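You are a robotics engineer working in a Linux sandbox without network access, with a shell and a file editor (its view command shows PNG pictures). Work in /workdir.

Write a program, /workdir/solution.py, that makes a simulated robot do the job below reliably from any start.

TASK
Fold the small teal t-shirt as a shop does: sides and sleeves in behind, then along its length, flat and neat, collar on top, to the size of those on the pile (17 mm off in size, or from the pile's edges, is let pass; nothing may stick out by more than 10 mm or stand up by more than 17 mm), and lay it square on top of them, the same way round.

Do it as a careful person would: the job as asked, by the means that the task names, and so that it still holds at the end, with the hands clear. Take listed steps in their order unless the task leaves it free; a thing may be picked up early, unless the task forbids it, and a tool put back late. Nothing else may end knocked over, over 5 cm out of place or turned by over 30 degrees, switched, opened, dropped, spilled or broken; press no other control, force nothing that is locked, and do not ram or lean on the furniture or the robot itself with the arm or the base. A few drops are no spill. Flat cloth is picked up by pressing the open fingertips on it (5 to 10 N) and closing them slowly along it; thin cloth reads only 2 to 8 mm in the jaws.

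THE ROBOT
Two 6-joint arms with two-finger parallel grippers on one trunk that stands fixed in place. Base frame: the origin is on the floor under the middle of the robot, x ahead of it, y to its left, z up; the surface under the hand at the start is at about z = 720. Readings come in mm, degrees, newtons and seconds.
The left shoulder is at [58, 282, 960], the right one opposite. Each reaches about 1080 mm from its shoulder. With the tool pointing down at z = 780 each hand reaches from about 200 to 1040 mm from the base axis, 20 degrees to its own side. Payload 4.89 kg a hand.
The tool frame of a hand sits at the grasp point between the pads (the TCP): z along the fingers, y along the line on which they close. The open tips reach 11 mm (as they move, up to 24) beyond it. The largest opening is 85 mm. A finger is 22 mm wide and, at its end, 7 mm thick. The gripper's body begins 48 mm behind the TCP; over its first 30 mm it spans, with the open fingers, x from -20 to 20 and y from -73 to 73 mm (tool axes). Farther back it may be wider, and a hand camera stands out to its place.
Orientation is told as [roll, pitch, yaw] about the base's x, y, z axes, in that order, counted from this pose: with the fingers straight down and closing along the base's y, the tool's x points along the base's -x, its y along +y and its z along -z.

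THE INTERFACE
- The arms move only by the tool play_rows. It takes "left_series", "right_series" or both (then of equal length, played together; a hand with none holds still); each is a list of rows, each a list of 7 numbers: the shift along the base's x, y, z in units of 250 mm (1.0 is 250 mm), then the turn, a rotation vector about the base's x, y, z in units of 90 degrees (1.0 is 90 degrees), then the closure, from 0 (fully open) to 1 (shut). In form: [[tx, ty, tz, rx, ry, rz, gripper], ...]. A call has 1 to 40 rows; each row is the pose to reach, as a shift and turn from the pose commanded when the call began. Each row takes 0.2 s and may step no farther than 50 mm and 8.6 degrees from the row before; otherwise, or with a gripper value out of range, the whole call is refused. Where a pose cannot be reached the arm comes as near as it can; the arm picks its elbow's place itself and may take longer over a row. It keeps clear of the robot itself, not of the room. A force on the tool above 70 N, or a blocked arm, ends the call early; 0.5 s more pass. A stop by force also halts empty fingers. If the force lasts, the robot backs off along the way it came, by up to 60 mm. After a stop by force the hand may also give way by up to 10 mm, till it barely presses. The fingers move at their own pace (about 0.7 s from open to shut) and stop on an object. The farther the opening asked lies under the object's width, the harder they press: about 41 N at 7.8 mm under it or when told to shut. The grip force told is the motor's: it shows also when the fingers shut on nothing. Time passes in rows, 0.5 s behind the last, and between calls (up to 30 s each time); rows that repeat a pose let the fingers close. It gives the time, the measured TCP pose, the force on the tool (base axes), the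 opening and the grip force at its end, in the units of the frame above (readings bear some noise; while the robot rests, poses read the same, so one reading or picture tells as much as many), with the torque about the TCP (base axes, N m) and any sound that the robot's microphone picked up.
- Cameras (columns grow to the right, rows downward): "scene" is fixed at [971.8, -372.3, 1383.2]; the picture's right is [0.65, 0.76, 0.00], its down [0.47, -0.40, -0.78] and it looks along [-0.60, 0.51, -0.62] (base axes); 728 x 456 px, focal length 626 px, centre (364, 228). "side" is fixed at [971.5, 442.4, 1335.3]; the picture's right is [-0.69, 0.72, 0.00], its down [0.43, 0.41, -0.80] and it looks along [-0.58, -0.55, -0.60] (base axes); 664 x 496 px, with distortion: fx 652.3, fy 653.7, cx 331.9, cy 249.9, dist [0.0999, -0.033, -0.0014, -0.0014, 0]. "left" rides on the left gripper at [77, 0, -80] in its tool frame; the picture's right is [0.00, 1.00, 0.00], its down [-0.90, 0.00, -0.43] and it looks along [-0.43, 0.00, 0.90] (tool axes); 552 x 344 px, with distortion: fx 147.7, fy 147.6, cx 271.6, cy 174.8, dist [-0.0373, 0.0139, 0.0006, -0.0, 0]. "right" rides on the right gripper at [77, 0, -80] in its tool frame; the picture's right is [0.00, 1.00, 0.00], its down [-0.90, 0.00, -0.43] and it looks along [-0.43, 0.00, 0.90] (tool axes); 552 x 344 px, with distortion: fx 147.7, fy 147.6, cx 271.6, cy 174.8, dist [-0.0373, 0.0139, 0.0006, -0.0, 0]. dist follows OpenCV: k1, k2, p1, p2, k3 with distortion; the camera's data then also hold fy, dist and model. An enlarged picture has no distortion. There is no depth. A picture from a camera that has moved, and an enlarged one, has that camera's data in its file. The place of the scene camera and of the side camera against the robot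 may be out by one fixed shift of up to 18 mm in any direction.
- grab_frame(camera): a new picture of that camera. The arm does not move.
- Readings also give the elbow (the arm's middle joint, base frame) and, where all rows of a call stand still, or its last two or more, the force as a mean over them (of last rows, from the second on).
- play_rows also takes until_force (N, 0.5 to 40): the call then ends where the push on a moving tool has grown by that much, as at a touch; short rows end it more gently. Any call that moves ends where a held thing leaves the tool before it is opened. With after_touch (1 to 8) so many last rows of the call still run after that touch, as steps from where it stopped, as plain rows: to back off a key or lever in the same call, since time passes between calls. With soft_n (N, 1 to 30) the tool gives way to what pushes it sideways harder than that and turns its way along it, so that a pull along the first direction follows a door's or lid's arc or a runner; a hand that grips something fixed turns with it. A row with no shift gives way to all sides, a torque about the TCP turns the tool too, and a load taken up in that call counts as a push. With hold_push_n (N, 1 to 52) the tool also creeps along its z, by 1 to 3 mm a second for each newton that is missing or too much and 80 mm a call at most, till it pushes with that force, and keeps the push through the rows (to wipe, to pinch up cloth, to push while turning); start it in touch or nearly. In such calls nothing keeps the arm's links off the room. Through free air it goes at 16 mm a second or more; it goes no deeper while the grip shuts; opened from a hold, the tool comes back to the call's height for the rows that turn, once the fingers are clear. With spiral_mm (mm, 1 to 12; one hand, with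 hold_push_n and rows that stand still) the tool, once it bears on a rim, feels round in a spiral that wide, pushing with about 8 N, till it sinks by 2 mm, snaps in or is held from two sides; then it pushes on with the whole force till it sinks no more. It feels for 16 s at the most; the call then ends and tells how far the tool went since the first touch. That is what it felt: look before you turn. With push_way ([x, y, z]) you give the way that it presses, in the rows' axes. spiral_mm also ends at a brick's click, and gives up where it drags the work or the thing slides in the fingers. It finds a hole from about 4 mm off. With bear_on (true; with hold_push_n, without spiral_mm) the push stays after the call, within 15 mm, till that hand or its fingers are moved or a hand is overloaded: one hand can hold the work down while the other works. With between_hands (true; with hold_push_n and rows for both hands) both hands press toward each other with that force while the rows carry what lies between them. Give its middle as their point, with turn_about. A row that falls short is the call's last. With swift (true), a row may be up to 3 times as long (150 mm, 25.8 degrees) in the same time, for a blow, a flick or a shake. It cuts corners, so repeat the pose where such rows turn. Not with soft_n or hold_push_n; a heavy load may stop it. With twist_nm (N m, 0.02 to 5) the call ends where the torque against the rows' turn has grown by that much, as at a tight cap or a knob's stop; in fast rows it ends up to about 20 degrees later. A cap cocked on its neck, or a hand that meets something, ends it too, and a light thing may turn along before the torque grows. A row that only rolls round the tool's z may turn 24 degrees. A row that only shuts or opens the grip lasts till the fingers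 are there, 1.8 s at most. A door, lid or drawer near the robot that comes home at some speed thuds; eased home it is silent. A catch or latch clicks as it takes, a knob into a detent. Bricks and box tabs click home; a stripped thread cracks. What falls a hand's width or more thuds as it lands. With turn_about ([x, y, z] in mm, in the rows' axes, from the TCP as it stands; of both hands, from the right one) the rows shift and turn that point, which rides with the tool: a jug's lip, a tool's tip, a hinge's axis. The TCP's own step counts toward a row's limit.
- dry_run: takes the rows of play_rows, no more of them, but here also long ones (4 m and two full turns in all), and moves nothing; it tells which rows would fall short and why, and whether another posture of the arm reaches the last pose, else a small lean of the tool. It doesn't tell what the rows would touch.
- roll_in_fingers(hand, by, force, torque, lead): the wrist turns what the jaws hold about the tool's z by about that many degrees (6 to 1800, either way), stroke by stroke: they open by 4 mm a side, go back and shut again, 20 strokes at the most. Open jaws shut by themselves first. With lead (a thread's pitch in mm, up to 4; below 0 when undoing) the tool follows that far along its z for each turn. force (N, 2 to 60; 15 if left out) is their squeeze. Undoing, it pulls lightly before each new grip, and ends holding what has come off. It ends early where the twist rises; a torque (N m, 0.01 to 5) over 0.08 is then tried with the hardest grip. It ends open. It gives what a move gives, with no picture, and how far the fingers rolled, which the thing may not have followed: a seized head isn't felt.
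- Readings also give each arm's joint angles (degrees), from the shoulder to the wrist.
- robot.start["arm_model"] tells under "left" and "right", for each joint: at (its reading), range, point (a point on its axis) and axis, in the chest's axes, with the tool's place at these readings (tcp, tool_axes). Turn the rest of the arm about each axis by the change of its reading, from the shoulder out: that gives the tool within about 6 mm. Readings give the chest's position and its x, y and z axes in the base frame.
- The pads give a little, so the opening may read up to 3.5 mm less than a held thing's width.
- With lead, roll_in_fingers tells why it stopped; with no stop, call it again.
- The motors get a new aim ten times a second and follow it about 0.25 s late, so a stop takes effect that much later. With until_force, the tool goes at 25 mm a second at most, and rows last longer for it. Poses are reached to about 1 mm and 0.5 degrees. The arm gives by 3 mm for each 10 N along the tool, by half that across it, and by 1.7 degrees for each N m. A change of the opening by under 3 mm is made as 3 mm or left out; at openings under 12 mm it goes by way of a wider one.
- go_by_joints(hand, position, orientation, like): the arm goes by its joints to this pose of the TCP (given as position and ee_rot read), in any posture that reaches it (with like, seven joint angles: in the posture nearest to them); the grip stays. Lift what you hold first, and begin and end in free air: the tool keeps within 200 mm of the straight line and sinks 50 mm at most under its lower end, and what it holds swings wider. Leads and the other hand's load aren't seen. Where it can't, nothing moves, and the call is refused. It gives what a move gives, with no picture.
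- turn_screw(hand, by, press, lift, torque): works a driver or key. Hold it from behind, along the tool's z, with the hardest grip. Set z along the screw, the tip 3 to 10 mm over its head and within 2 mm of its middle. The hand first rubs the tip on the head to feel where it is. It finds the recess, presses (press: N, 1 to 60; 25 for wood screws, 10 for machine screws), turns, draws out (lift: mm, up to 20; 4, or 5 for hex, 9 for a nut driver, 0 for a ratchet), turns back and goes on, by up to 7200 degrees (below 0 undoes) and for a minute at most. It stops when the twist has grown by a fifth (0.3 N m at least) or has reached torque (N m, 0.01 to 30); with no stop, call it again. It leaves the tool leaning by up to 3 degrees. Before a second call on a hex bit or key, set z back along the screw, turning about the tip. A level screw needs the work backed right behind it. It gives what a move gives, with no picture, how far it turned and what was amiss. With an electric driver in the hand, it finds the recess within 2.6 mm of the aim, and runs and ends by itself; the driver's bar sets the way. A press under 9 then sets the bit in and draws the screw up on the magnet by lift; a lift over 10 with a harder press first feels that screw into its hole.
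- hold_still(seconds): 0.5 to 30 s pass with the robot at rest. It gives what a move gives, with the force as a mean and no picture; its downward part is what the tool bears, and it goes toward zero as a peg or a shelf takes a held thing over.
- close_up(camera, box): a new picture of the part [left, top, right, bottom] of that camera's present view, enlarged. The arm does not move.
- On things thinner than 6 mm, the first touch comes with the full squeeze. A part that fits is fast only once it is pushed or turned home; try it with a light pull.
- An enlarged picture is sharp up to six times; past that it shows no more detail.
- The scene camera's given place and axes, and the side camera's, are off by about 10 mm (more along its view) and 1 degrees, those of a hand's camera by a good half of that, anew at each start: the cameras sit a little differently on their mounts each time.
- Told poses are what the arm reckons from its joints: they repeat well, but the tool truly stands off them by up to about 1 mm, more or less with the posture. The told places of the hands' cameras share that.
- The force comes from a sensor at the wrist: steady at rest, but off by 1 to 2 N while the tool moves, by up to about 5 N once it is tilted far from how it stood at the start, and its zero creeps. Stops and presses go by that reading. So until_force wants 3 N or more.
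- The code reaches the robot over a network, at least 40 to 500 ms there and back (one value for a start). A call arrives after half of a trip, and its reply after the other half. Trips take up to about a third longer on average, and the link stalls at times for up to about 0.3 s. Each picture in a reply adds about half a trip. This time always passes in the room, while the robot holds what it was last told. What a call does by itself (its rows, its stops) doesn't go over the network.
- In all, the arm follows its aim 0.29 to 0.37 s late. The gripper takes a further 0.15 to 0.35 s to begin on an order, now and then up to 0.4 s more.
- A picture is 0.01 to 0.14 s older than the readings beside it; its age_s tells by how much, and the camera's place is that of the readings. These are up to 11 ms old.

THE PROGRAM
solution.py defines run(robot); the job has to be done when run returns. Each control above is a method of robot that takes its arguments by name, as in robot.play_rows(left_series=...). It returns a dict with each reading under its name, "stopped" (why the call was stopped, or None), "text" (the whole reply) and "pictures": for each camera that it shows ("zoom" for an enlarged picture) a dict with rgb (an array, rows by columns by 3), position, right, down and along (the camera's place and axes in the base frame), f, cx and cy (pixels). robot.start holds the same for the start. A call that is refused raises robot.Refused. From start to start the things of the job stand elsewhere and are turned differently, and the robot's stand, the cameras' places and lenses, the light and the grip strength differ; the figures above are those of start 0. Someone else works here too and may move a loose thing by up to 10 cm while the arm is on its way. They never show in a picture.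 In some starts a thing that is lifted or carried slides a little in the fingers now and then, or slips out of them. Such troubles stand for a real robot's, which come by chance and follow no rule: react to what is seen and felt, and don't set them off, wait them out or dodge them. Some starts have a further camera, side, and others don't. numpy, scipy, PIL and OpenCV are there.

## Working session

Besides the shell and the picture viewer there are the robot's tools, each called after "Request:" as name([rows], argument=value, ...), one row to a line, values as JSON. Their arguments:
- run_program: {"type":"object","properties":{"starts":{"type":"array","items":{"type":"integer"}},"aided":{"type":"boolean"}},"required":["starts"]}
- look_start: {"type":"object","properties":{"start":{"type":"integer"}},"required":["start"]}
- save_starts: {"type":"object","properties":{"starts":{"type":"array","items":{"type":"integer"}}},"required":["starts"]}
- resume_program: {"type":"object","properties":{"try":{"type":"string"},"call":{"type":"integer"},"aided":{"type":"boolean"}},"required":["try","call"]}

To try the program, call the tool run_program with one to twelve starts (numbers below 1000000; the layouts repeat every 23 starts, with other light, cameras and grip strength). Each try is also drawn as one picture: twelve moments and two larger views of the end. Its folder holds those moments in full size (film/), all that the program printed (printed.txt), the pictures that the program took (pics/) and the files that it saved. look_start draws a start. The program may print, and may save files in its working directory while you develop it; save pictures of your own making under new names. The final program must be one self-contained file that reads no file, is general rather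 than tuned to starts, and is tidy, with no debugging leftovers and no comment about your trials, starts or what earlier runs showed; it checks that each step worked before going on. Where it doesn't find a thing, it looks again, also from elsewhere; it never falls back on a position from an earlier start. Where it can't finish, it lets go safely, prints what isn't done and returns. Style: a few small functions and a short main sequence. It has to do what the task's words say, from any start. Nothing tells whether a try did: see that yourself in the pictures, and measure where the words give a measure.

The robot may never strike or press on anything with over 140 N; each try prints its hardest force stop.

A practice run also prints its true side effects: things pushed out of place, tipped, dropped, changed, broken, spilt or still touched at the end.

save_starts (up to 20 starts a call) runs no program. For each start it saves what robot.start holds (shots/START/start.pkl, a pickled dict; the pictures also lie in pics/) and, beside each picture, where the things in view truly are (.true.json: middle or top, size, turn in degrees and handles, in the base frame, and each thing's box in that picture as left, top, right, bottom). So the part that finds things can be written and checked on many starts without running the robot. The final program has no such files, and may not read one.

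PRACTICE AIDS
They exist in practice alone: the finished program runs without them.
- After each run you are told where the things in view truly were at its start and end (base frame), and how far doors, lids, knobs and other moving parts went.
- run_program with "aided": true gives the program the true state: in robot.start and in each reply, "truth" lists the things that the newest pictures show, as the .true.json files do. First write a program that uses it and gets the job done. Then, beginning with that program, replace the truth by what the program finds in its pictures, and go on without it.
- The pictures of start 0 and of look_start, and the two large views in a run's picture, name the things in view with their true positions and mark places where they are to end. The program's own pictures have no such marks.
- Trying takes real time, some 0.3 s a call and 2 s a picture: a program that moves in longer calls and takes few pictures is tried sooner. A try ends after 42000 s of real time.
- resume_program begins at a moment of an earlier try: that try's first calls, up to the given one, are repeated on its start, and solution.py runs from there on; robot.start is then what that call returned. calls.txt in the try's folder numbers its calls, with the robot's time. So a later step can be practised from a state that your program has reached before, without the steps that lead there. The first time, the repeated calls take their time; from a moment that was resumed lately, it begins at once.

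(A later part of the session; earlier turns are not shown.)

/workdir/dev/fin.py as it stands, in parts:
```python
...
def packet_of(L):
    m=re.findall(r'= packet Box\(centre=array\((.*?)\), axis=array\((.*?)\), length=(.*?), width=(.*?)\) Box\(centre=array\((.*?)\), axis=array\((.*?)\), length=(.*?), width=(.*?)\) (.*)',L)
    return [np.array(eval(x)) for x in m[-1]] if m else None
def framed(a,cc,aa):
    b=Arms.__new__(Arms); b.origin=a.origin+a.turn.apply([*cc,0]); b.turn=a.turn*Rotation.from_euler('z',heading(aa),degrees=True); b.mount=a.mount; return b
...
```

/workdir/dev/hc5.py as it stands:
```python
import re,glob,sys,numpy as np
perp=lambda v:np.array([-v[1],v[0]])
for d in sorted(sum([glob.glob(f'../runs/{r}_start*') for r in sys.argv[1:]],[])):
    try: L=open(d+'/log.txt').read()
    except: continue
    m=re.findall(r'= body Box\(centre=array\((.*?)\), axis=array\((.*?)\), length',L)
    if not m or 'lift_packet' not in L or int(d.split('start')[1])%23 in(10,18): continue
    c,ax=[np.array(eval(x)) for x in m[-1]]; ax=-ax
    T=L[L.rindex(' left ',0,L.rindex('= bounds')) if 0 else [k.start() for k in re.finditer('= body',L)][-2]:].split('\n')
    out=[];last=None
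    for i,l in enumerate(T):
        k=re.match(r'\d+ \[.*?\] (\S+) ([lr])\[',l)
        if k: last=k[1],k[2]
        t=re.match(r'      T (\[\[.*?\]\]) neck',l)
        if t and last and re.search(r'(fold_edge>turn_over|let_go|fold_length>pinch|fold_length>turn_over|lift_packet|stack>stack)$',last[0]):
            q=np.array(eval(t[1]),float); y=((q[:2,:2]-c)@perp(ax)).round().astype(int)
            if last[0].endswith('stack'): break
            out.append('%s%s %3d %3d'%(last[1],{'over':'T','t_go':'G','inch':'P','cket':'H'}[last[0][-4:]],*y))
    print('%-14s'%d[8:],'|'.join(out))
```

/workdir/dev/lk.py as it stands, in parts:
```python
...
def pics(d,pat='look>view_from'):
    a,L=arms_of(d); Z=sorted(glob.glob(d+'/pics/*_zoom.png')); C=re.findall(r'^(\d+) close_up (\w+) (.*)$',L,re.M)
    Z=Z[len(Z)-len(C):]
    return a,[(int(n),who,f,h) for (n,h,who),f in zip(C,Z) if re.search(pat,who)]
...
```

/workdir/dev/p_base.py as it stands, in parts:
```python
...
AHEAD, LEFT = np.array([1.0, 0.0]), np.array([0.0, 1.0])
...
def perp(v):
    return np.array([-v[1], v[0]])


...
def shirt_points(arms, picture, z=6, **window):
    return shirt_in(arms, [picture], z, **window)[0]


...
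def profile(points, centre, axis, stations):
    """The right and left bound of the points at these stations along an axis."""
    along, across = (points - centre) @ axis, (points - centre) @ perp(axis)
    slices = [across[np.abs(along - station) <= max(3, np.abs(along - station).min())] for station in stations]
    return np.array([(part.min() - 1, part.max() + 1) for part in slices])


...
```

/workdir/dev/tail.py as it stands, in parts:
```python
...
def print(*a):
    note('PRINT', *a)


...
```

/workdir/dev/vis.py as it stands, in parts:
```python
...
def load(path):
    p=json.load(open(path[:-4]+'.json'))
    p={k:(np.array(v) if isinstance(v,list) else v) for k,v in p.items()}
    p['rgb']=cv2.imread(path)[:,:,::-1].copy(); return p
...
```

```bash
cd /workdir/dev; python3 hc5.py 028 030 032 033 034 | cut -c1-230; python3 hs.py 028 030 033 034
```

```text
028_start104   lT  18 -154|lG  17 -154|lG -10 -153|rT  -8 -13|rG  -6  -8|rG -11 -14|lP  -9 -13|lT  37  16|lG  36  21|lH  40 -11
028_start119   lT   8 -160|lG  12 -160|lG   8 -160|rT  10 -16|rG  10 -19|rG   6 -27|lP  12 -24|lT  31 -39|lG  31 -37|lH  59 -36
028_start124   lT   9 -148|lG   8 -148|lG   7 -148|rT   8 -20|rG   8   1|rG   4  -2|lP   2  -9|lT  24 -30|lG  21 -30|lH  43 -46
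028_start130   lT  -8 -147|lG  -8 -147|lG  -8 -147|rT  -6  -9|rG  -6  -5|rG  -8  -5|lP   0  -6|lT  21 -31|lG   9 -30|lH  16 -30
028_start147   lT   2 -145|lG   4 -145|lG   0 -145|rT   1 -25|rG   2  -4|rG  -4  -9|lP  11 -12|lT  36 -50|lG  23 -50|lH  61 -61
028_start158   lT  16 -141|lG  12 -141|lG   8 -139|rT  12   2|rG  10   8|rG   7   6|lP   8  -3|lT   8 -33|lG   7 -28|lH  38 -36
028_start174   lT   7 -145|lG   5 -145|lG   5 -145|rT   8 -25|rG  17  -3|rG  12  -8|lP   9  -8|lT  37 -61|lG  37 -61|lH  73 -59
028_start95    lT  13 -150|lG   6 -150|lG  -2 -150|rT   0   2|rG  -1   0|rG  -2  -2|lP   5  -2|lT  12  -8|lG  12  -6|lH  28 -20
028_start99    lT  12 -150|lG  11 -150|lG   3 -150|rT   4 -40|rG   4 -19|rG   1 -19|lP   3 -27|lT  30 -47|lG  27 -47|lH  31 -51
030_start1002  lT   8 -140|lG  -1 -140|lG -11 -140|rT  -8 -28|rG  -6 -11|rG -11  -5|lP  -3  -9|lT  53 -16|lG  53 -15|lH  44 -33
030_start1003  lT  10 -143|lG  11 -143|lG  11 -143|rT  14 -29|rG  14  -4|rG  14   3|lP  16  -1|lT   6 -30|lG  -1 -30|lH  30 -26
030_start1009  lT   3 -160|lG  -3 -160|lG -17 -160|rT -15 -21|rG -16  -6|rG -20   0|lP -16  -7|lT  -3 -26|lG  -7 -26|lH  13 -43
030_start1021  lT  -3 -146|lG -10 -146|lG -12 -146|rT -10 -34|rG -11 -30|rG -13 -26|lP  -5 -34|lT   8 -45|lG   9 -45|lH  18 -52
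030_start1025  lT  14 -140|lG   4 -140|lG  -2 -140|rT  -1 -20|rG  -2  -3|rG  -6  -3|lP  -4  -8|lT  15 -39|lG  19 -39|lH  35 -54
030_start996   lT  21 -139|lG  19 -139|lG   0 -138|rT  -2  -8|rG  -2  -7|rG  -4  -8|lP  -2 -15|lT  19 -27|lG  19 -25|lH  52 -28
030_start998   lT  12 -151|lG   5 -151|lG -10 -151|rT  -5 -22|rG  -5  12|rG  -7  11|lP -10   4|lT  17 -19|lG  10 -19|lH  21 -21
033_start1105  lT  10 -151|lG  11 -151|lG  -8 -151|rT  -6 -18|rG  -7 -10|rG  -8 -11|lP  -8 -12|lT   9 -25|lG   9 -25|lH  31 -18
033_start1107  lT  11 -156|lG   2 -156|lG  -8 -156|rT  -4 -40|rG   1 -11|rG  -6 -17|lP  -7 -18|lT  10   5|lG   9   5|lH  12 -14
033_start1109  lT  16 -144|lG  15 -144|lG  -6 -144|rT  -3  -6|rG  -2  -7|rG  -6 -12|lP  -1 -13|lT  27   8|lG  23  10|lH  15 -22
033_start1110  lT   7 -159|lG   0 -159|lG -15 -159|rT -14 -38|rG -14 -25|rG -21 -26|lP -17 -20|lT   5 -10|lG   6  -9|lH  18 -39
033_start1115  lT  14 -150|lG  14 -150|lG   8 -150|rT  15  11|rG  25   0|rG  22  -2|lP  32  -1|lT  46  -1|lG  41  -1|lH  53   5
033_start1123  lT  10 -132|lG   1 -132|lG  -8 -132|rT  -1  -6|rG  -2 -10|rG  -5 -12|lP  -6 -21|lT  -6 -23|lG  -7 -26|lH  84 -31
033_start1126  lT   2 -141|lG   1 -141|lG -10 -141|rT  -1 -12|rG   8 -14|rG   2 -19|lP  -4 -28|lT  43 -14|lG  43 -14|lH  73 -37
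034_start1176  lT  16 -150|lG  12 -150|lG  -2 -150|rT   2 -22|rG  18  -2|rG  18  -1|lP  12  -5|lT  14  -8|lG  10  -8|lH  14 -20
034_start1177  lT   3 -152|lG  -6 -152|lG  -9 -153|rT  -3  -5|rG  -2  -2|rG  -4  -2|lP   0  -1|lT  42 -30|lG  43 -32|lH  79 -33
034_start1182  lT   6 -160|lG   0 -160|lG  -4 -160|rT  -2 -23|rG   3 -15|rG   0 -13|lP  -2 -13|lT  16 -38|lG   9 -38|lH  23 -39
034_start1184  lT -160   8|lG -160  10|lG -148  10|rT  -4  12|rG   0  18|rG   0  17|lP  -2  16|lT  11  29|lG  17  25|lH -11  30
034_start1186  lT   9 -147|lG  11 -147|lG   5 -147|rT   7 -20|rG   6  -9|rG   3   5|lP   7  -3|lT  33 -29|lG  37 -29|lH  44 -32
034_start1188  lT   6 -156|lG  12 -156|lG   1 -156|rT   3 -16|rG   3   8|rG   0   7|lP  -6  -4|lT  -3 -15|lG  -3 -14|lH  18 -31
034_start1192  lT  17 -160|lG   5 -160|lG  -3 -160|rT  -1  -1|rG   6  -3|rG   2  -7|lP   1  -5|lT  25   6|lG  26  12|lH  52  -7
028_start104   L12 W171 acr  59 -70 sl -20  -9 F  7.8  8.6 w 6.8 5.6 -> 6.5 5.6 | hemL   14   26   34 | hemR   -3  -26  -30 | shL  -2 -14 -15 | shR  35  25  32 | neck   0  -3  -8
028_start119   L4  W170 acr  60 -63 sl -28   5 F  8.5  8.7 w 6.1 6.5 -> 4.9 6.5 | hemL   28   54   63 | hemR  -40  -41  -50 | shL  13  11   4 | shR -44 -42 -43 | neck  11   8  -8
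028_start124   L9  W172 acr  61 -71 sl -21 -11 F  7.9  9.3 w 7.2 6.9 -> 6.9 6.3 | hemL   17   35   39 | hemR  -40  -54  -70 | shL   7   3  -5 | shR  39  32  37 | neck   1   1   3
028_start130   L15 W158 acr  59 -67 sl -17  -6 F  8.5 10.8 w 6.8 7.3 -> 6.5 7.3 | hemL   12   11    6 | hemR  -30  -35  -43 | shL  59  59  61 | shR -60 -57 -55 | neck  10  14   9
028_start147   L9  W166 acr  60 -71 sl -25 -14 F 11.5  8.6 w 6.0 6.5 -> 5.5 6.0 | hemL   22   58   75 | hemR  -53  -64  -75 | shL   9  10   1 | shR -74 -70 -59 | neck  19  16  22
028_start158   L20 W168 acr  65 -64 sl  -5   5 F  9.3  6.3 w 6.4 6.1 -> 6.1 6.1 | hemL    8   35   38 | hemR  -32  -39  -40 | shL  -4  -9  -4 | shR  19   9  10 | neck  -6 -18 -13
028_start174   L13 W172 acr  60 -73 sl -29 -21 F 11.4  8.6 w 7.2 6.1 -> 6.7 6.1 | hemL   35   71   94 | hemR  -66  -61  -52 | shL -23 -24 -19 | shR -65 -64 -58 | neck  15  10  12
028_start271   L18 W168 acr  71 -63 sl -26   4 F  6.8 13.0 w 5.8 6.4 -> 4.8 6.7 | hemL   57   63   74 | hemR   -6  -18  -31 | shL -16 -19 -26 | shR -27 -26 -26 | neck -11 -15 -19
028_start95    L3  W164 acr  60 -69 sl -14  -4 F  8.2  7.5 w 6.3 6.7 -> 5.9 6.7 | hemL   10   24   34 | hemR   -9  -24  -29 | shL -11 -19 -22 | shR -74 -74 -63 | neck   9   5   6
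028_start99    L7  W172 acr  60 -65 sl -14   1 F  7.8  5.7 w 7.6 6.8 -> 6.8 6.8 | hemL   22   25   32 | hemR  -52  -57  -57 | shL  -9  -9  -6 | shR -54 -54 -54 | neck  10   5   4
030_start1002  L13 W170 acr  57 -72 sl -30 -19 F 11.6  8.4 w 4.8 6.4 -> 4.8 6.4 | hemL   41   36   55 | hemR  -30  -42  -39 | shL  29  28  33 | shR -52 -52 -39 | neck  14  -4   0
030_start1003  L14 W166 acr  60 -70 sl -17  -7 F  8.2  7.7 w 6.1 6.1 -> 5.6 6.1 | hemL    5   30   31 | hemR  -26  -26  -34 | shL -17 -21 -25 | shR -57 -57 -59 | neck  14  10   3
030_start1007  L18 W174 acr  72 -60 sl -26   4 F  7.9 14.0 w 6.1 6.1 -> 4.8 6.1 | hemL   16   34   39 | hemR  -16  -17  -20 | shL  -7 -12 -12 | shR -54 -54 -47 | neck   4  -2  -5
030_start1009  L20 W162 acr  64 -64 sl  -5   5 F  8.5  6.3 w 6.0 5.5 -> 6.0 5.3 | hemL   -5   12   16 | hemR  -29  -44  -40 | shL -15 -23 -16 | shR -33 -36 -40 | neck   8   3   1
030_start1021  L9  W162 acr  58 -72 sl -22 -12 F  9.2  7.9 w 4.9 5.6 -> 4.5 5.2 | hemL   15   20   30 | hemR  -43  -50  -60 | shL   8   3   3 | shR -34 -35 -34 | neck  13   3   3
030_start1025  L13 W172 acr  59 -72 sl -30 -20 F  8.8  9.9 w 6.5 6.8 -> 6.1 6.5 | hemL   17   30   46 | hemR  -45  -60  -61 | shL  23  26  36 | shR -48 -51 -44 | neck  12   7  13
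030_start1030  L18 W161 acr  72 -60 sl -26   4 F  7.0 13.8 w 4.4 8.4 -> 2.8 8.0 | hemL   -6   35   61 | hemR  -25  -16  -29 | shL   6   8   6 | shR -70 -64 -15 | neck  -6  -8  -1
030_start1053  L18 W173 acr  72 -61 sl -26   4 F  5.7 14.8 w 5.2 6.8 -> 4.4 6.8 | hemL    6   24   35 | hemR   -6  -20  -25 | shL -32 -37 -33 | shR -61 -60 -47 | neck  -6 -14 -20
030_start996   L7  W170 acr  60 -63 sl -14   5 F  8.4  6.9 w 6.4 6.4 -> 5.5 6.1 | hemL   20   48   55 | hemR  -28  -32  -40 | shL  -7 -12 -15 | shR  41  37  44 | neck   1 -10  -8
030_start998   L9  W158 acr  59 -72 sl -25 -15 F  8.3 10.8 w 6.3 6.6 -> 5.9 6.6 | hemL    1   16   25 | hemR  -28  -26  -33 | shL  43  47  50 | shR -69 -66 -61 | neck  12  12  14
033_start1105  L1  W166 acr  58 -71 sl -23 -13 F  9.5 10.7 w 6.3 5.3 -> 5.9 5.0 | hemL   15   36   43 | hemR  -21  -13  -15 | shL  -9  -7  -9 | shR -61 -57 -51 | neck   8  13  17
033_start1107  L3  W164 acr  60 -68 sl -14  -4 F  8.3  7.4 w 6.3 6.3 -> 6.1 6.1 | hemL    4   12   16 | hemR   -2  -14  -18 | shL -47 -49 -48 | shR -70 -68 -67 | neck  14  11  11
033_start1109  L5  W168 acr  63 -63 sl  -4   5 F  5.4  7.5 w 6.4 5.6 -> 5.9 5.6 | hemL    6    8   12 | hemR   -9  -30  -38 | shL -20 -27 -29 | shR -60 -62 -61 | neck   4  -5  -3
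033_start1110  L6  W166 acr  60 -66 sl -11  -1 F 11.0  7.2 w 6.8 6.4 -> 6.4 6.4 | hemL    4   17   18 | hemR  -14  -40  -41 | shL  -2  -5  -2 | shR -76 -78 -78 | neck  18   9  10
033_start1115  L11 W168 acr  72 -62 sl -29   4 F  8.1 14.7 w 5.9 6.5 -> 5.3 6.5 | hemL   28   45   57 | hemR  -14   -3   -5 | shL  16  22  18 | shR -29 -29 -27 | neck  -7  -8 -20
033_start1122  L18 W166 acr  72 -62 sl -25   4 F  7.4 13.5 w 5.1 6.1 -> 4.8 6.1 | hemL   11   25   30 | hemR  -28  -20  -21 | shL -12 -16 -11 | shR -67 -68 -61 | neck  13   4   5
033_start1123  L19 W166 acr  72 -61 sl -28   5 F 10.7 11.8 w 2.9 5.5 -> 2.3 5.5 | hemL   -8   80  107 | hemR  -31  -35  -56 | shL  44  43  33 | shR -30 -17   3 | neck   8  -1 -19
033_start1126  L22 W168 acr  59 -69 sl -17  -4 F 10.0  6.5 w 6.0 6.4 -> 5.2 6.4 | hemL   32   70   78 | hemR  -30  -40  -40 | shL -23 -20 -21 | shR -62 -59 -60 | neck   3   1  -1
033_start1145  L18 W170 acr  71 -61 sl -26   4 F  8.2 13.9 w 6.1 6.5 -> 5.0 6.1 | hemL    2   21   33 | hemR  -22  -34  -43 | shL -33 -37 -47 | shR  35  33  43 | neck  -6  -4  -9
034_start1176  L3  W160 acr  62 -65 sl  -7   2 F  9.8  5.5 w 7.3 7.3 -> 6.9 6.9 | hemL    8    9   19 | hemR   -9  -25  -24 | shL  -1  -7  -8 | shR  10   4   4 | neck   3 -10 -13
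034_start1177  L4  W164 acr  63 -61 sl  -8   5 F  6.6 13.0 w 5.9 6.3 -> 5.2 5.9 | hemL   41   77   69 | hemR  -40  -35  -49 | shL -20 -17 -29 | shR  11  15   4 | neck  -5  -3 -11
034_start1182  L9  W168 acr  59 -70 sl -21 -12 F  7.0 12.2 w 5.9 5.9 -> 5.9 5.5 | hemL    6   16   27 | hemR  -45  -46  -58 | shL -11 -20 -28 | shR   3   3   7 | neck  15  12  12
034_start1183  L10 W170 acr  59 -69 sl -29 -18 F  7.2 16.4 w 5.8 6.5 -> 5.0 6.1 | hemL   46   88   82 | hemR   -6  -33  -38 | shL  -6  -4  -3 | shR -39 -39 -30 | neck   7   6  -2
034_start1184  L11 W171 acr  59 -62 sl -14   5 F  9.6 16.5 w 6.8 7.2 -> 6.1 6.8 | hemL   -1  -21  -31 | hemR   14   20   19 | shL  51  49  46 | shR  -8 -10 -18 | neck -13  -9 -16
034_start1186  L13 W166 acr  60 -72 sl -25 -15 F  9.1  8.2 w 4.3 6.1 -> 4.3 6.1 | hemL   33   36   45 | hemR  -36  -40  -43 | shL  44  41  43 | shR -67 -65 -46 | neck  12   4  -4
034_start1188  L15 W166 acr  60 -69 sl -18  -9 F  7.9 12.0 w 7.1 6.9 -> 7.1 6.9 | hemL   -2   13   25 | hemR  -15  -36  -40 | shL -15 -10  -7 | shR -15 -12 -11 | neck  10  10   8
034_start1191  L18 W168 acr  60 -61 sl -16   4 F  8.0 14.7 w 6.5 6.5 -> 5.5 6.5 | hemL   -1    9   15 | hemR  -21  -27  -43 | shL -36 -41 -37 | shR  -1   1  16 | neck  -2  -7  -5
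034_start1192  L19 W166 acr  60 -65 sl -13  -1 F  9.1 14.1 w 6.5 6.1 -> 5.5 6.1 | hemL   16   43   33 | hemR   -1  -16  -24 | shL   7   4   0 | shR  -8  -6  -9 | neck  -4  -3 -13
034_start1206  L10 W171 acr  60 -69 sl -29 -19 F  7.8 13.9 w 3.6 6.0 -> 3.2 6.0 | hemL   41   60   73 | hemR   -7  -31  -33 | shL -37 -33 -32 | shR  31  39  35 | neck  -3   0 -11
034_start1214  L18 W162 acr  61 -61 sl -17   4 F  5.8 13.8 w 6.8 6.5 -> 6.5 6.5 | hemL    3   25   25 | hemR    1  -21  -40 | shL -28 -26 -33 | shR -21 -16 -19 | neck -10  -5 -12
034_start1229  L10 W153 acr  61 -63 sl -16   1 F  5.9 14.6 w 6.4 6.0 -> 5.6 6.0 | hemL   34   41   48 | hemR   -8  -20  -30 | shL  50  53  51 | shR -61 -58 -54 | neck  -3   1  -2
```

```bash
cd /workdir/dev; cat > ww.py <<'E'
from fin import *
from end import last_pile
from multiprocessing import Pool
def one(d):
  try:
    a,P=pics(d); L=open(d+'/log.txt').read(); m=packet_of(L); c,ax,ln,w,pc,pax,pl,pw,h=m
    if 'lift_packet l[' not in L or not re.search(r'lift_packet l\[.* r\[',L): return
    fn=[p for p in P if 'check_result' in p[1]][:1]; pk=[p for p in P if 'fold_length' in p[1]][-1]
    b=framed(a,pc,pax); p=fn[0]
    pts=shirt_points(b,dict(load(p[2]),hand=p[3]),h+12,centre=(0,0),half=(170,150),res=1.0)
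    y=np.percentile(pts[:,1],(.03,1,99,99.97)); pr=profile(pts,np.zeros(2),AHEAD,[-85,-40,0,40,75])
    q=shirt_points(framed(a,c,ax),dict(load(pk[2]),hand=pk[3]),14,centre=(0,0),half=(170,150),res=1.0); qr=profile(q,np.zeros(2),AHEAD,[95,50,0,-50])
    bl=[eval(x) for x in re.findall(r'= bounds (\[.*\])',L)[-2:]]
    t=re.findall(r'^      T (\[\[.*?\]\]) neck (\[.*?\]) open \S+ top (\S+)',L,re.M); Q=np.array(eval(t[-1][0]),float); hy=(Q[:2,:2]-pc)@perp(pax)
    return [d[8:],float(w),np.diff(qr)[:,0],y[3]-y[0],y[2]-y[1],pr[:,1]-94.5,-pr[:,0]-94.5,bl,hy,qr.mean(1)]
  except Exception as e: return
if __name__=='__main__':
    R=[r for r in Pool(2).map(one,sorted(glob.glob('../runs/0[23]*_start*'))) if r]; R.sort(key=lambda r:r[2][1]); pickle.dump(R,open('/tmp/ww.pkl','wb'))
    I=lambda v:' '.join('%3d'%x for x in np.round(v))
    for r in R: print('%-13s L%-2d W%3d pk[%s] mid[%s] box %3d p98 %3d L[%s] R[%s] hem %s | bl %s br %s'%(r[0],int(r[0].split('start')[1])%23,r[1],I(r[2]),I(r[9]),r[3],r[4],I(r[5]),I(r[6]),I(r[8]),I(r[7][0][1:]),I(r[7][1][1:])))
E
python3 ww.py
```

```text
030_start1009 L20 W162 pk[160 164 168 166] mid[ -2  -2  -1   1] box 179 p98 169 L[-16 -14 -12 -10 -10] R[-16 -10  -2  -6  -2] hem  17 -40 | bl  80  79  76  72  66 br  80  79  82  80  76
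033_start1107 L3  W164 pk[167 164 166 171] mid[ -2  -1  -1  -2] box 179 p98 167 L[-14 -12 -10 -10  -6] R[-10  -8  -8  -4  -4] hem  16 -20 | bl  76  71  69  69  67 br  83  84  87  85  79
030_start1030 L18 W161 pk[163 165 165 168] mid[  4   2   2   1] box 202 p98 188 L[ -4   0  10  18  16] R[-20 -20 -10  -4 -16] hem  65 -29 | bl  79  78  77  76  68 br  78  76  73  74  70
034_start1176 L3  W160 pk[168 165 162 167] mid[  0   0   1  -2] box 178 p98 168 L[-12 -14 -12 -10 -10] R[-12 -10  -6  -2   0] hem  19 -26 | bl  77  75  75  75  74 br  74  75  79  79  72
034_start1191 L18 W168 pk[166 165 170 172] mid[  0   0   0  -1] box 190 p98 179 L[-14 -12  -6  -2   0] R[ -6  -8  -2   0   4] hem  14 -43 | bl  79  78  78  77  72 br  85  87  86  81  78
028_start95   L3  W164 pk[166 166 166 167] mid[ -4  -4  -1  -2] box 187 p98 176 L[-12 -10  -6  -2   2] R[-10  -8  -6  -2  -2] hem  34 -28 | bl  80  79  76  77  74 br  78  77  80  79  76
033_start1115 L11 W168 pk[164 166 170 176] mid[  3   1   0   0] box 201 p98 185 L[-12  -4   0   6 -12] R[-10 -10  -2   2   8] hem  59  -5 | bl  81  78  79  76  72 br  79  78  79  78  75
030_start1003 L14 W166 pk[168 168 172 174] mid[ -2  -4  -2   0] box 190 p98 177 L[-12  -8  -8  -2   0] R[-12  -6  -4   2  -2] hem  32 -35 | bl  79  76  78  78  78 br  83  81  82  79  71
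033_start1145 L18 W170 pk[171 168 169 169] mid[  6   4   4   2] box 190 p98 181 L[ -4  -4   0  -2  -6] R[ -6  -4   2   4   2] hem  35 -50 | bl  81  80  80  80  76 br  89  88  86  82  79
034_start1214 L18 W162 pk[166 168 172 174] mid[  4   5   4  -2] box 193 p98 178 L[-12  -6  -2  -2 -10] R[-10  -8  -4   0   8] hem  23 -43 | bl  83  78  76  74  64 br  79  81  84  84  74
030_start1053 L18 W173 pk[168 169 176 183] mid[  2   2   0   2] box 193 p98 181 L[ -6 -10 -12 -10 -12] R[-10  -2   6  14   2] hem  32 -27 | bl  82  79  77  77  72 br  84  83  83  83  80
033_start1122 L18 W166 pk[167 169 168 173] mid[  2   2   1  -2] box 181 p98 170 L[-14 -10 -12  -6  -4] R[-12  -8  -6  -2  -2] hem  33 -28 | bl  81  79  78  78  72 br  79  80  82  82  82
034_start1184 L11 W171 pk[172 169 169 171] mid[  0   0  -2   0] box 182 p98 176 L[ -8  -8  -6  -8  -6] R[ -4  -2   0   0   0] hem -144 -90 | bl  80  84  86  89  88 br  77  78  79  80  72
034_start1229 L10 W153 pk[166 169 172 168] mid[ -2   0   4   8] box 178 p98 168 L[-14 -10  -6  -2   2] R[-16 -14 -12 -12 -14] hem  55 -27 | bl  77  75  74  71  66 br  71  71  72  73  73
030_start1021 L9  W162 pk[168 170 169 168] mid[ -1  -3  -4  -1] box 186 p98 175 L[-10 -10 -10  -8  -6] R[-16  -4  -2   2   4] hem  32 -61 | bl  79  76  74  75  71 br  83  82  84  82  76
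030_start998  L9  W158 pk[165 170 170 168] mid[  0  -3  -2  -1] box 184 p98 172 L[-14  -6  -2   0   2] R[-16 -14 -12 -10  -6] hem  26 -31 | bl  81  78  74  74  68 br  74  77  77  77  77
033_start1105 L1  W166 pk[168 170 169 172] mid[  3   2   0   0] box 183 p98 172 L[ -2  -2   0   6   8] R[-20 -18 -16 -14 -14] hem  44 -16 | bl  79  75  74  73  72 br  89  89  90  89  89
034_start1182 L9  W168 pk[169 170 171 173] mid[ -6  -3  -2  -2] box 192 p98 180 L[-12 -10  -6  -2   2] R[-12  -8  -2   4   0] hem -17 -102 | bl  82  84  84  81  76 br  74  76  78  77  70
033_start1109 L5  W168 pk[170 171 172 175] mid[  4   2   1   0] box 183 p98 174 L[ -8 -10 -10 -10  -6] R[-14  -8  -2   0   2] hem  12 -40 | bl  84  79  77  79  76 br  77  79  81  83  82
033_start1110 L6  W166 pk[173 171 171 174] mid[ -4  -4  -2   2] box 184 p98 172 L[-16 -14 -12  -8  -4] R[-10  -8  -4   0   2] hem  19 -40 | bl  77  74  73  71  66 br  82  83  85  88  84
033_start1123 L19 W166 pk[169 171 173 173] mid[  4   4   0  -4] box 218 p98 206 L[-10   0  10  14  16] R[ -8  -2   4  14  16] hem 108 -52 | bl  81  79  76  77  82 br  81  79  78  75  70
030_start1002 L13 W170 pk[169 172 179 182] mid[  2   1   0  -1] box 203 p98 191 L[ -2   0   2   6   8] R[-16  -6   0   6   8] hem  55 -43 | bl  84  78  75  69  68 br  77  78  81  80  78
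030_start1007 L18 W174 pk[176 172 175 173] mid[  3   2   2   2] box 189 p98 179 L[ -8  -6   0   2  -4] R[ -4  -4  -2   0  -4] hem  41 -19 | bl  82  81  80  78  74 br  79  80  83  82  78
034_start1192 L19 W166 pk[172 172 172 170] mid[  5   5   5  -1] box 189 p98 178 L[ -6  -4  -4  -6  -4] R[-12  -8  -4   2   6] hem  33 -22 | bl  83  81  81  78  73 br  73  75  77  78  77
028_start130  L15 W158 pk[168 173 173 170] mid[ -5  -6  -8  -8] box 174 p98 167 L[ -6  -8  -4  -4  -4] R[-14 -10 -10 -14 -10] hem   7 -45 | bl  82  84  83  80  75 br  74  76  75  74  71
028_start158  L20 W168 pk[173 173 170 169] mid[  4   4   1   0] box 185 p98 176 L[ -4  -6  -4  -4 -12] R[-12  -8  -4   2   0] hem  38 -41 | bl  83  83  83  83  81 br  81  81  81  79  69
034_start1188 L15 W166 pk[175 174 174 170] mid[ -8  -7  -5  -4] box 183 p98 174 L[ -4  -4  -2  -4   0] R[-10  -6  -6  -2 -10] hem -26 -95 | bl  83  84  84  82  75 br  77  78  78  78  72
028_start104  L12 W171 pk[172 175 175 176] mid[  7   4   4   1] box 199 p98 189 L[  0   2   6   4   2] R[-10  -6   0   6   6] hem  37 -31 | bl  79  78  76  78  73 br  71  75  78  78  79
030_start996  L7  W170 pk[178 176 177 174] mid[  3   2   0   1] box 194 p98 181 L[ -4  -6  -2   0   2] R[ -8  -4   0   2   2] hem  57 -38 | bl  82  81  81  79  76 br  82  81  79  79  70
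034_start1186 L13 W166 pk[170 176 178 176] mid[ -1  -1  -2  -3] box 198 p98 185 L[-10  -8  -4   2   8] R[ -8  -8  -4   0   2] hem  46 -42 | bl  85  83  81  79  74 br  76  74  76  77  73
034_start1177 L4  W164 pk[173 177 181 174] mid[  4   4   2   0] box 196 p98 185 L[ -4  -2   0   4   4] R[-12 -10  -2   2   6] hem  21 -100 | bl  82  81  81  81  74 br  80  79  79  79  71
034_start1206 L10 W171 pk[174 177 181 186] mid[  0   6   6   3] box 191 p98 182 L[  4   6   6   4   2] R[-22 -12  -6  -2  -2] hem -38 -147 | bl  79  81  81  81  75 br  69  71  75  77  75
028_start119  L4  W170 pk[175 178 179 176] mid[  2   1   0  -2] box 197 p98 185 L[ -6  -6  -4   2   2] R[-12  -4   0   4   6] hem  63 -50 | bl  83  83  82  81  76 br  80  79  80  79  74
028_start124  L9  W172 pk[177 178 179 179] mid[ -2  -5  -6  -4] box 197 p98 185 L[ -8  -6  -4   0   0] R[ -8  -4   0   6  10] hem  38 -71 | bl  84  82  81  81  82 br  74  78  80  81  76
028_start147  L9  W166 pk[173 179 182 181] mid[ -2  -6  -8  -6] box 202 p98 190 L[ -4  -4   2   4   6] R[-12  -2   6  10  -4] hem  74 -75 | bl  81  79  79  81  76 br  79  78  83  82  80
030_start1025 L13 W172 pk[175 179 182 180] mid[ -2  -6  -5  -3] box 198 p98 186 L[ -4   0   2   6   6] R[-12  -2   4   0  -6] hem  48 -65 | bl  82  80  80  76  68 br  81  81  82  84  81
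028_start271  L18 W168 pk[173 180 185 177] mid[ 12  12  10   6] box 198 p98 183 L[  2   8   4   0  -6] R[-20 -12  -8  -2   4] hem  74 -33 | bl  82  81  79  80  75 br  85  85  85  84  82
033_start1126 L22 W168 pk[178 180 183 180] mid[ -1   1   2   1] box 198 p98 189 L[ -6   0   6   8   8] R[ -2   0   0   2   0] hem  78 -41 | bl  79  74  73  71  69 br  79  80  83  90  87
034_start1183 L10 W170 pk[174 182 185 187] mid[ -2   4  10  10] box 201 p98 189 L[ -4   0   4  10  10] R[ -8  -6   0   2   2] hem -32 -160 | bl  83  83  82  82  77 br  79  79  81  80  79
028_start99   L7  W172 pk[182 183 183 179] mid[ -1   0  -2  -2] box 186 p98 178 L[ -4  -4  -4  -2  -2] R[ -4  -2  -2   0   0] hem  30 -58 | bl  86  81  83  84  81 br  82  82  83  81  78
028_start174  L13 W172 pk[176 184 191 186] mid[ -2  -1   0   0] box 206 p98 193 L[  2   8  16  18  14] R[-12  -8  -4  -2  -4] hem  94 -53 | bl  81  82  80  83  79 br  84  84  84  84  77
```

```bash
cd /workdir; python3 -c "
import json
for t in json.load(open('shots/0/pics/000_scene.true.json')) if isinstance(json.load(open('shots/0/pics/000_scene.true.json')),list) else json.load(open('shots/0/pics/000_scene.true.json')).values(): print(t)
" | cut -c1-900; grep -n "tuck\|pat" dev/tail_028.py dev/tail_029.py | head -20; sed -n '/^def pat/,/^def /p' dev/tail_028.py
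```

```text
0.0
[{'name': 'small teal t-shirt', 'centre': [700.0, 25.0, 746.0], 'corners': [[603.0, 90.0, 725.0], [618.0, -33.0, 751.0], [771.0, -91.0, 727.0], [764.0, 120.0, 728.0]], 'top_z': 793.0, 'own_corners': [[716.0, 13.0, 721.0], [699.0, 78.0, 721.0], [688.0, 119.0, 725.0], [743.0, -65.0, 721.0]], 'lies_open': 0.24, 'neck': [732.0, 135.0, 721.0], 'box': [392, 333, 558, 456]}, {'name': 'folded t-shirt', 'centre': [754.0, -290.0, 772.0], 'size': [189.0, 229.0, 21.0], 'yaw': -97.0, 'tilt': 0, 'foot_top_z': [762.0, 782.0]}, {'name': 'folded t-shirt', 'centre': [752.0, -295.0, 751.0], 'size': [189.0, 229.0, 21.0], 'yaw': -96.0, 'tilt': 0, 'foot_top_z': [738.0, 763.0]}, {'name': 'folded t-shirt', 'centre': [757.0, -303.0, 730.0], 'size': [189.0, 229.0, 21.0], 'yaw': -99.0, 'tilt': 0, 'foot_top_z': [718.0, 742.0]}, {'name': 'walnut peg', 'centre': [700.0, 424.0, 737.0], 'size': [14.0, 14.0, 22.0], 'yaw
dev/tail_028.py:126:_stack, _pat, _fold_side = stack, pat, fold_side
dev/tail_028.py:166:def pat(arms, pile, height, holds):
dev/tail_028.py:167:    _pat(arms, pile, height, holds)
dev/tail_029.py:126:_stack, _pat, _fold_side = stack, pat, fold_side
dev/tail_029.py:197:def pat(arms, pile, height):
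dev/tail_029.py:198:    _pat(arms, pile, height)
def pat(arms, pile, height, holds):
    _pat(arms, pile, height, holds)
    _stereo(arms, pile, height)
    for columns, z in (((-25, 25), 7), ((-75, 75), 5)):
        for across in columns:
            spots = [pose(pile.centre + pile.axis * along + perp(pile.axis) * across, height, heading(pile.axis) + 90, gap=45)
                     for along in (-70, -44, 34, 60)]
            arms.move({'right': [spots[0] + pose((0, 0), 110), spots[0] + pose((0, 0), 55)]})
            for pair in (spots[:2], spots[2:]):
                arms.move({'right': [spot + pose((0, 0), up) for spot in pair for up in (48, z, z, 48)]}, step=[48, 22, 48, 48] * 2)
        arms.move({'right': [arms.shifted('right', up=80)]})
        _stereo(arms, pile, height)
    arms.move({h: [parked(h)] for h in HANDS})
    _zoom(np.r_[pile.centre, height], 170)


def run(robot):
```

View /workdir/runs/036_start318/film.png

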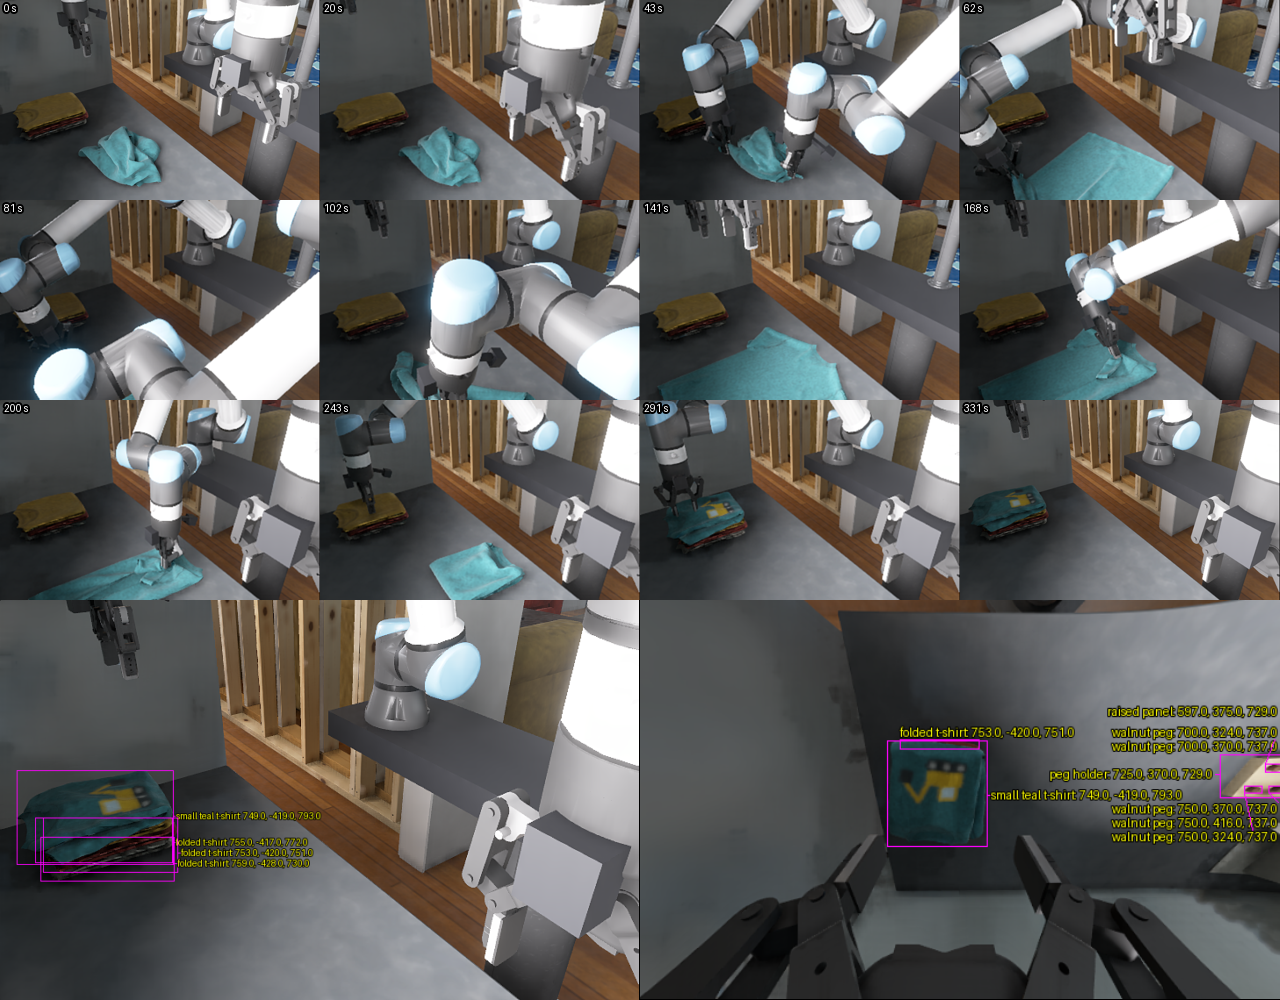

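```bash
cd /workdir/dev; cat > w2.py <<'E'
import pickle,re,numpy as np
perp=lambda v:np.array([-v[1],v[0]])
R=pickle.load(open('/tmp/ww.pkl','rb'))
I=lambda v:' '.join('%3d'%x for x in np.round(v))
for r in sorted(R,key=lambda r:r[2][1:3].mean()-r[1]):
    L=open('../runs/'+r[0]+'/log.txt').read()
    def hands(l): return [(np.array(k[1].split(),float),float(k[2])) for k in re.finditer(r' [lr]\[(.*?)\] F\[.*?\] w([\d.]+)',l)]
    P=hands(re.findall(r'.*fold_length>pinch l\[.*',L)[-1]); T=hands(re.findall(r'.*fold_length>turn_over l\[.*',L)[-1])
    if len(P)<2: continue
    m=re.findall(r'= packet Box\(centre=array\((.*?)\), axis=array\((.*?)\), length=(.*?),',L)[-1]; c,ax,ln=[np.array(eval(x)) for x in m]
    h=np.degrees(np.arctan2(ax[1],ax[0]))
    f=lambda p:I([(p[:2]-c)@ax,(p[:2]-c)@perp(ax),p[2],p[3]-h,p[4:6]@ax,p[4:6]@perp(ax)])
    print('%-13s L%-2d dW %3d box %3d len %3d x %3d| L %s w%.1f > %s w%.1f | R %s w%.1f > %s w%.1f'%(r[0],int(r[0].split('start')[1])%23,r[2][1:3].mean()-r[1],r[3],ln,c[0],f(P[0][0]),P[0][1],f(T[0][0]),T[0][1],f(P[1][0]),P[1][1],f(T[1][0]),T[1][1]))
E
python3 w2.py
```

```text
034_start1184 L11 dW  -2 box 182 len 222 x 160| L 298  43  16 -91  -7  -9 w3.0 > -65  40  25 -90  26 -10 w3.0 | R 314 -39  16  90  -7   9 w2.7 > -83 -40  26  90  26   8 w2.7
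033_start1145 L18 dW  -1 box 190 len 215 x 128| L 308  50  16 -91  -7 -23 w3.2 > -70  52  27 -90   1 -13 w3.2 | R 312 -51  16  90  -6   9 w3.2 > -74 -52  25  90   1   4 w3.2
034_start1191 L18 dW  -1 box 190 len 214 x 123| L 307  51  16 -90  -8 -22 w3.2 > -69  46  26 -90   5 -18 w3.2 | R 312 -36  16  90  -6   9 w3.2 > -74 -45  26  91   6   0 w3.2
030_start1007 L18 dW  -1 box 189 len 216 x 126| L 306  49  16 -90  -8 -22 w2.7 > -68  49  27 -90   1 -13 w2.7 | R 311 -46  16  90  -7   8 w2.7 > -75 -49  26  90   1   4 w2.7
030_start1053 L18 dW   0 box 193 len 215 x 120| L 304  56  16 -90  -7 -19 w3.6 > -65  52  26 -90   1 -18 w3.1 | R 311 -48  16  89  -7   9 w3.1 > -73 -53  26  90   1  -1 w3.1
033_start1115 L11 dW   0 box 201 len 218 x 166| L 299  52  16 -90  -7  -9 w4.0 > -64  48  26 -90  32  -8 w4.0 | R 305 -44  16  90  -7   9 w3.1 > -69 -48  26  90  32   9 w3.1
033_start1107 L3  dW   0 box 179 len 219 x 138| L 310  57  16 -90  -7  -9 w3.1 > -68  50  26 -90  35  -9 w3.1 | R 308 -41  16  90  -7  31 w4.4 > -67 -51  25  91  35   9 w4.0
028_start95   L3  dW   2 box 187 len 217 x 134| L 308  49  16 -90  -7  -9 w3.3 > -76  52  26 -90  35  -9 w3.3 | R 308 -51  16  90  -7  33 w3.7 > -76 -53  26  90  35   9 w3.7
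033_start1122 L18 dW   2 box 181 len 213 x 118| L 313  54  16 -90  -7 -25 w2.9 > -73  52  26 -90   2 -23 w2.9 | R 318 -45  16  90  -7   9 w2.9 > -80 -51  26  90   2  -6 w2.9
034_start1182 L9  dW   2 box 192 len 219 x  77| L 309  39  16 -90  -7 -16 w3.1 > -71  47  27 -90  34  -9 w3.1 | R 308 -46  16  60  13  45 w3.1 > -62 -46  26 101  35   9 w3.1
033_start1109 L5  dW   2 box 183 len 213 x 112| L 303  61  16 -90  -7  -9 w3.1 > -66  50  27 -90  35  -9 w3.1 | R 310 -39  16  90  -7  21 w2.5 > -72 -52  27  90  34   9 w2.5
028_start104  L12 dW   3 box 199 len 219 x 111| L 306  57  16 -75  -3 -27 w3.2 > -68  53  27 -96  34  -9 w3.2 | R 308 -42  16  90  -8  20 w3.2 > -74 -52  26  90  35   9 w3.2
034_start1176 L3  dW   3 box 178 len 217 x 139| L 307  42  15 -90  -7  -9 w2.6 > -73  42  26 -90  34  -9 w2.6 | R 310 -39  17  90  -7  34 w3.6 > -75 -42  27  90  35   9 w3.3
030_start1030 L18 dW   3 box 202 len 217 x 120| L 315  45  16 -90  -7 -23 w3.6 > -68  53  26 -90   1 -13 w3.2 | R 311 -58  16  90  -7   8 w3.2 > -64 -54  26  90   1   5 w3.2
033_start1105 L1  dW   3 box 183 len 225 x 169| L 304  46  17 -90  -7  -9 w3.3 > -76  48  26 -90  34  -9 w3.3 | R 303 -48  15  90  -7  16 w2.3 > -71 -48  24  90  35   9 w2.3
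028_start158  L20 dW   3 box 185 len 219 x  81| L 304  56  15 -90  -7 -16 w3.2 > -72  56  26 -90  35  -9 w2.9 | R 312 -48  16  60  13  45 w3.2 > -72 -55  26 102  35   9 w3.2
030_start1003 L14 dW   3 box 190 len 222 x 143| L 310  55  16 -90  -8 -10 w3.2 > -73  50  27 -90  35  -9 w3.2 | R 304 -41  16  90  -7  35 w3.5 > -68 -52  26  90  36   9 w3.2
030_start1009 L20 dW   4 box 179 len 218 x  73| L 303  49  16 -90  -7  -9 w3.1 > -70  53  26 -90  35  -9 w3.1 | R 307 -51  17  60  10  40 w1.9 > -66 -53  26 102  35   9 w1.9
030_start1002 L13 dW   4 box 203 len 220 x  79| L 309  57  15 -60   8 -38 w3.6 > -67  54  26 -101  35 -10 w3.6 | R 304 -42  16  60  10  40 w3.2 > -64 -57  26 103  34   9 w3.2
033_start1110 L6  dW   4 box 184 len 214 x 108| L 309  53  16 -89  -7  -9 w3.3 > -75  52  26 -90  35  -9 w3.3 | R 309 -46  16  90  -7  45 w2.9 > -75 -54  26  90  35   9 w2.4
034_start1192 L19 dW   5 box 189 len 222 x 163| L 308  42  15 -75  -3 -28 w3.2 > -74  46  26 -96  35  -9 w3.2 | R 308 -43  17  90  -7  28 w2.9 > -76 -46  27  90  35   8 w2.9
033_start1123 L19 dW   5 box 218 len 217 x 165| L 304  57  16 -91  -7 -30 w3.2 > -66  54  26 -90  35  -9 w3.2 | R 307 -43  17  90  -8  36 w2.3 > -68 -54  26  89  35   9 w2.3
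028_start124  L9  dW   6 box 197 len 220 x  80| L 305  53  17 -90  -6 -26 w4.8 > -74  54  27 -90  36  -9 w3.9 | R 312 -47  16  60  11  41 w3.3 > -73 -54  26 102  35   9 w3.3
030_start996  L7  dW   6 box 194 len 222 x  97| L 308  44  16 -75  -3 -26 w3.5 > -74  53  26 -96  35  -9 w3.2 | R 308 -55  17  60  11  42 w3.2 > -72 -54  26 102  35   9 w3.2
034_start1214 L18 dW   7 box 193 len 217 x 118| L 292  54  16 -90  -7 -29 w2.4 > -55  42  27 -91   7 -21 w1.9 | R 308 -26  15  90  -7   9 w2.7 > -71 -41  25  90   7  -1 w2.7
034_start1206 L10 dW   7 box 191 len 218 x 126| L 310  43  16 -30  30 -35 w2.8 > -57  44  27 -115  33 -11 w2.8 | R 308 -43  16  90  -7   8 w1.6 > -71 -45  26  90  32   6 w1.6
030_start1021 L9  dW   7 box 186 len 226 x  78| L 302  47  16 -90  -7 -14 w3.1 > -76  50  26 -90  34  -9 w3.1 | R 305 -46  16  60  10  41 w3.1 > -73 -50  27 102  35   9 w3.1
034_start1188 L15 dW   7 box 183 len 216 x  99| L 313  42  16 -90  -7  -9 w3.2 > -77  47  26 -90  26  -3 w3.2 | R 310 -47  16  60   9  39 w4.1 > -66 -48  27 102  26  15 w4.1
030_start1025 L13 dW   8 box 198 len 215 x  73| L 310  47  17 -75   1 -43 w3.6 > -68  53  27 -96  35  -9 w3.6 | R 309 -49  15  45  15  35 w3.6 > -61 -55  24 108  35   9 w3.6
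028_start119  L4  dW   8 box 197 len 219 x 117| L 310  49  16 -74   2 -41 w3.0 > -71  53  27 -96  35  -9 w3.0 | R 305 -46  16  61   8  37 w3.0 > -67 -53  27 102  35   9 w3.0
034_start1186 L13 dW  10 box 198 len 217 x  81| L 311  40  16 -75   2 -46 w3.2 > -61  50  27 -96  35 -10 w3.2 | R 307 -48  16  45  18  37 w3.6 > -51 -50  27 108  35   9 w3.2
028_start99   L7  dW  10 box 186 len 218 x  97| L 310  56  16 -74  -3 -28 w4.0 > -69  56  26 -96  35  -9 w3.6 | R 311 -44  17  61  12  43 w3.6 > -68 -55  27 103  35   8 w3.2
030_start998  L9  dW  11 box 184 len 217 x  76| L 303  52  16 -90  -7  -9 w3.5 > -72  51  26 -90  35 -10 w3.5 | R 305 -47  16  60  10  40 w3.1 > -66 -52  26 102  35   9 w3.1
034_start1183 L10 dW  13 box 201 len 216 x 123| L 316  41  16 -30  31 -35 w2.9 > -61  39  26 -114  32 -13 w2.5 | R 311 -32  16  90  -7  10 w3.2 > -72 -40  26  90  31   5 w2.9
033_start1126 L22 dW  13 box 198 len 220 x 116| L 302  53  17 -90  -7 -35 w3.2 > -66  52  27 -90  34  -9 w2.8 | R 304 -45  17  90  -7  32 w3.2 > -69 -54  27  90  35   9 w2.8
028_start271  L18 dW  14 box 198 len 215 x  34| L 320  50  17 -30  23 -30 w3.5 > -66  54  28 -114  21 -34 w3.5 | R 309 -54  16  90  -7  10 w3.2 > -71 -54  26  90  21 -14 w3.2
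028_start147  L9  dW  14 box 202 len 219 x  75| L 304  55  16 -90  -7  -9 w3.1 > -68  54  26 -90  35  -9 w3.1 | R 304 -46  16  60  12  44 w3.1 > -62 -54  26 102  35   9 w2.9
034_start1177 L4  dW  14 box 196 len 220 x 118| L 310  44  16 -75   2 -41 w3.0 > -71  48  27 -96  35  -9 w3.0 | R 315 -41  15  60  11  44 w2.2 > -71 -49  26 102  35   9 w2.2
028_start130  L15 dW  14 box 174 len 215 x 109| L 307  50  16 -90  -7  -9 w3.5 > -69  53  26 -90  29  -6 w3.2 | R 307 -53  16  60   9  40 w3.2 > -64 -54  26 101  29  12 w3.2
028_start174  L13 dW  15 box 206 len 221 x  76| L 310  55  15 -75   2 -44 w2.9 > -71  56  25 -96  35 -10 w2.3 | R 310 -47  16  45  17  36 w3.2 > -64 -57  26 108  35   9 w3.2
034_start1229 L10 dW  16 box 178 len 219 x 122| L 324  46  17 -30  32 -35 w4.0 > -70  46  27 -114  31 -14 w3.6 | R 309 -40  16  90  -7   9 w3.6 > -71 -46  26  90  32   5 w3.6
```

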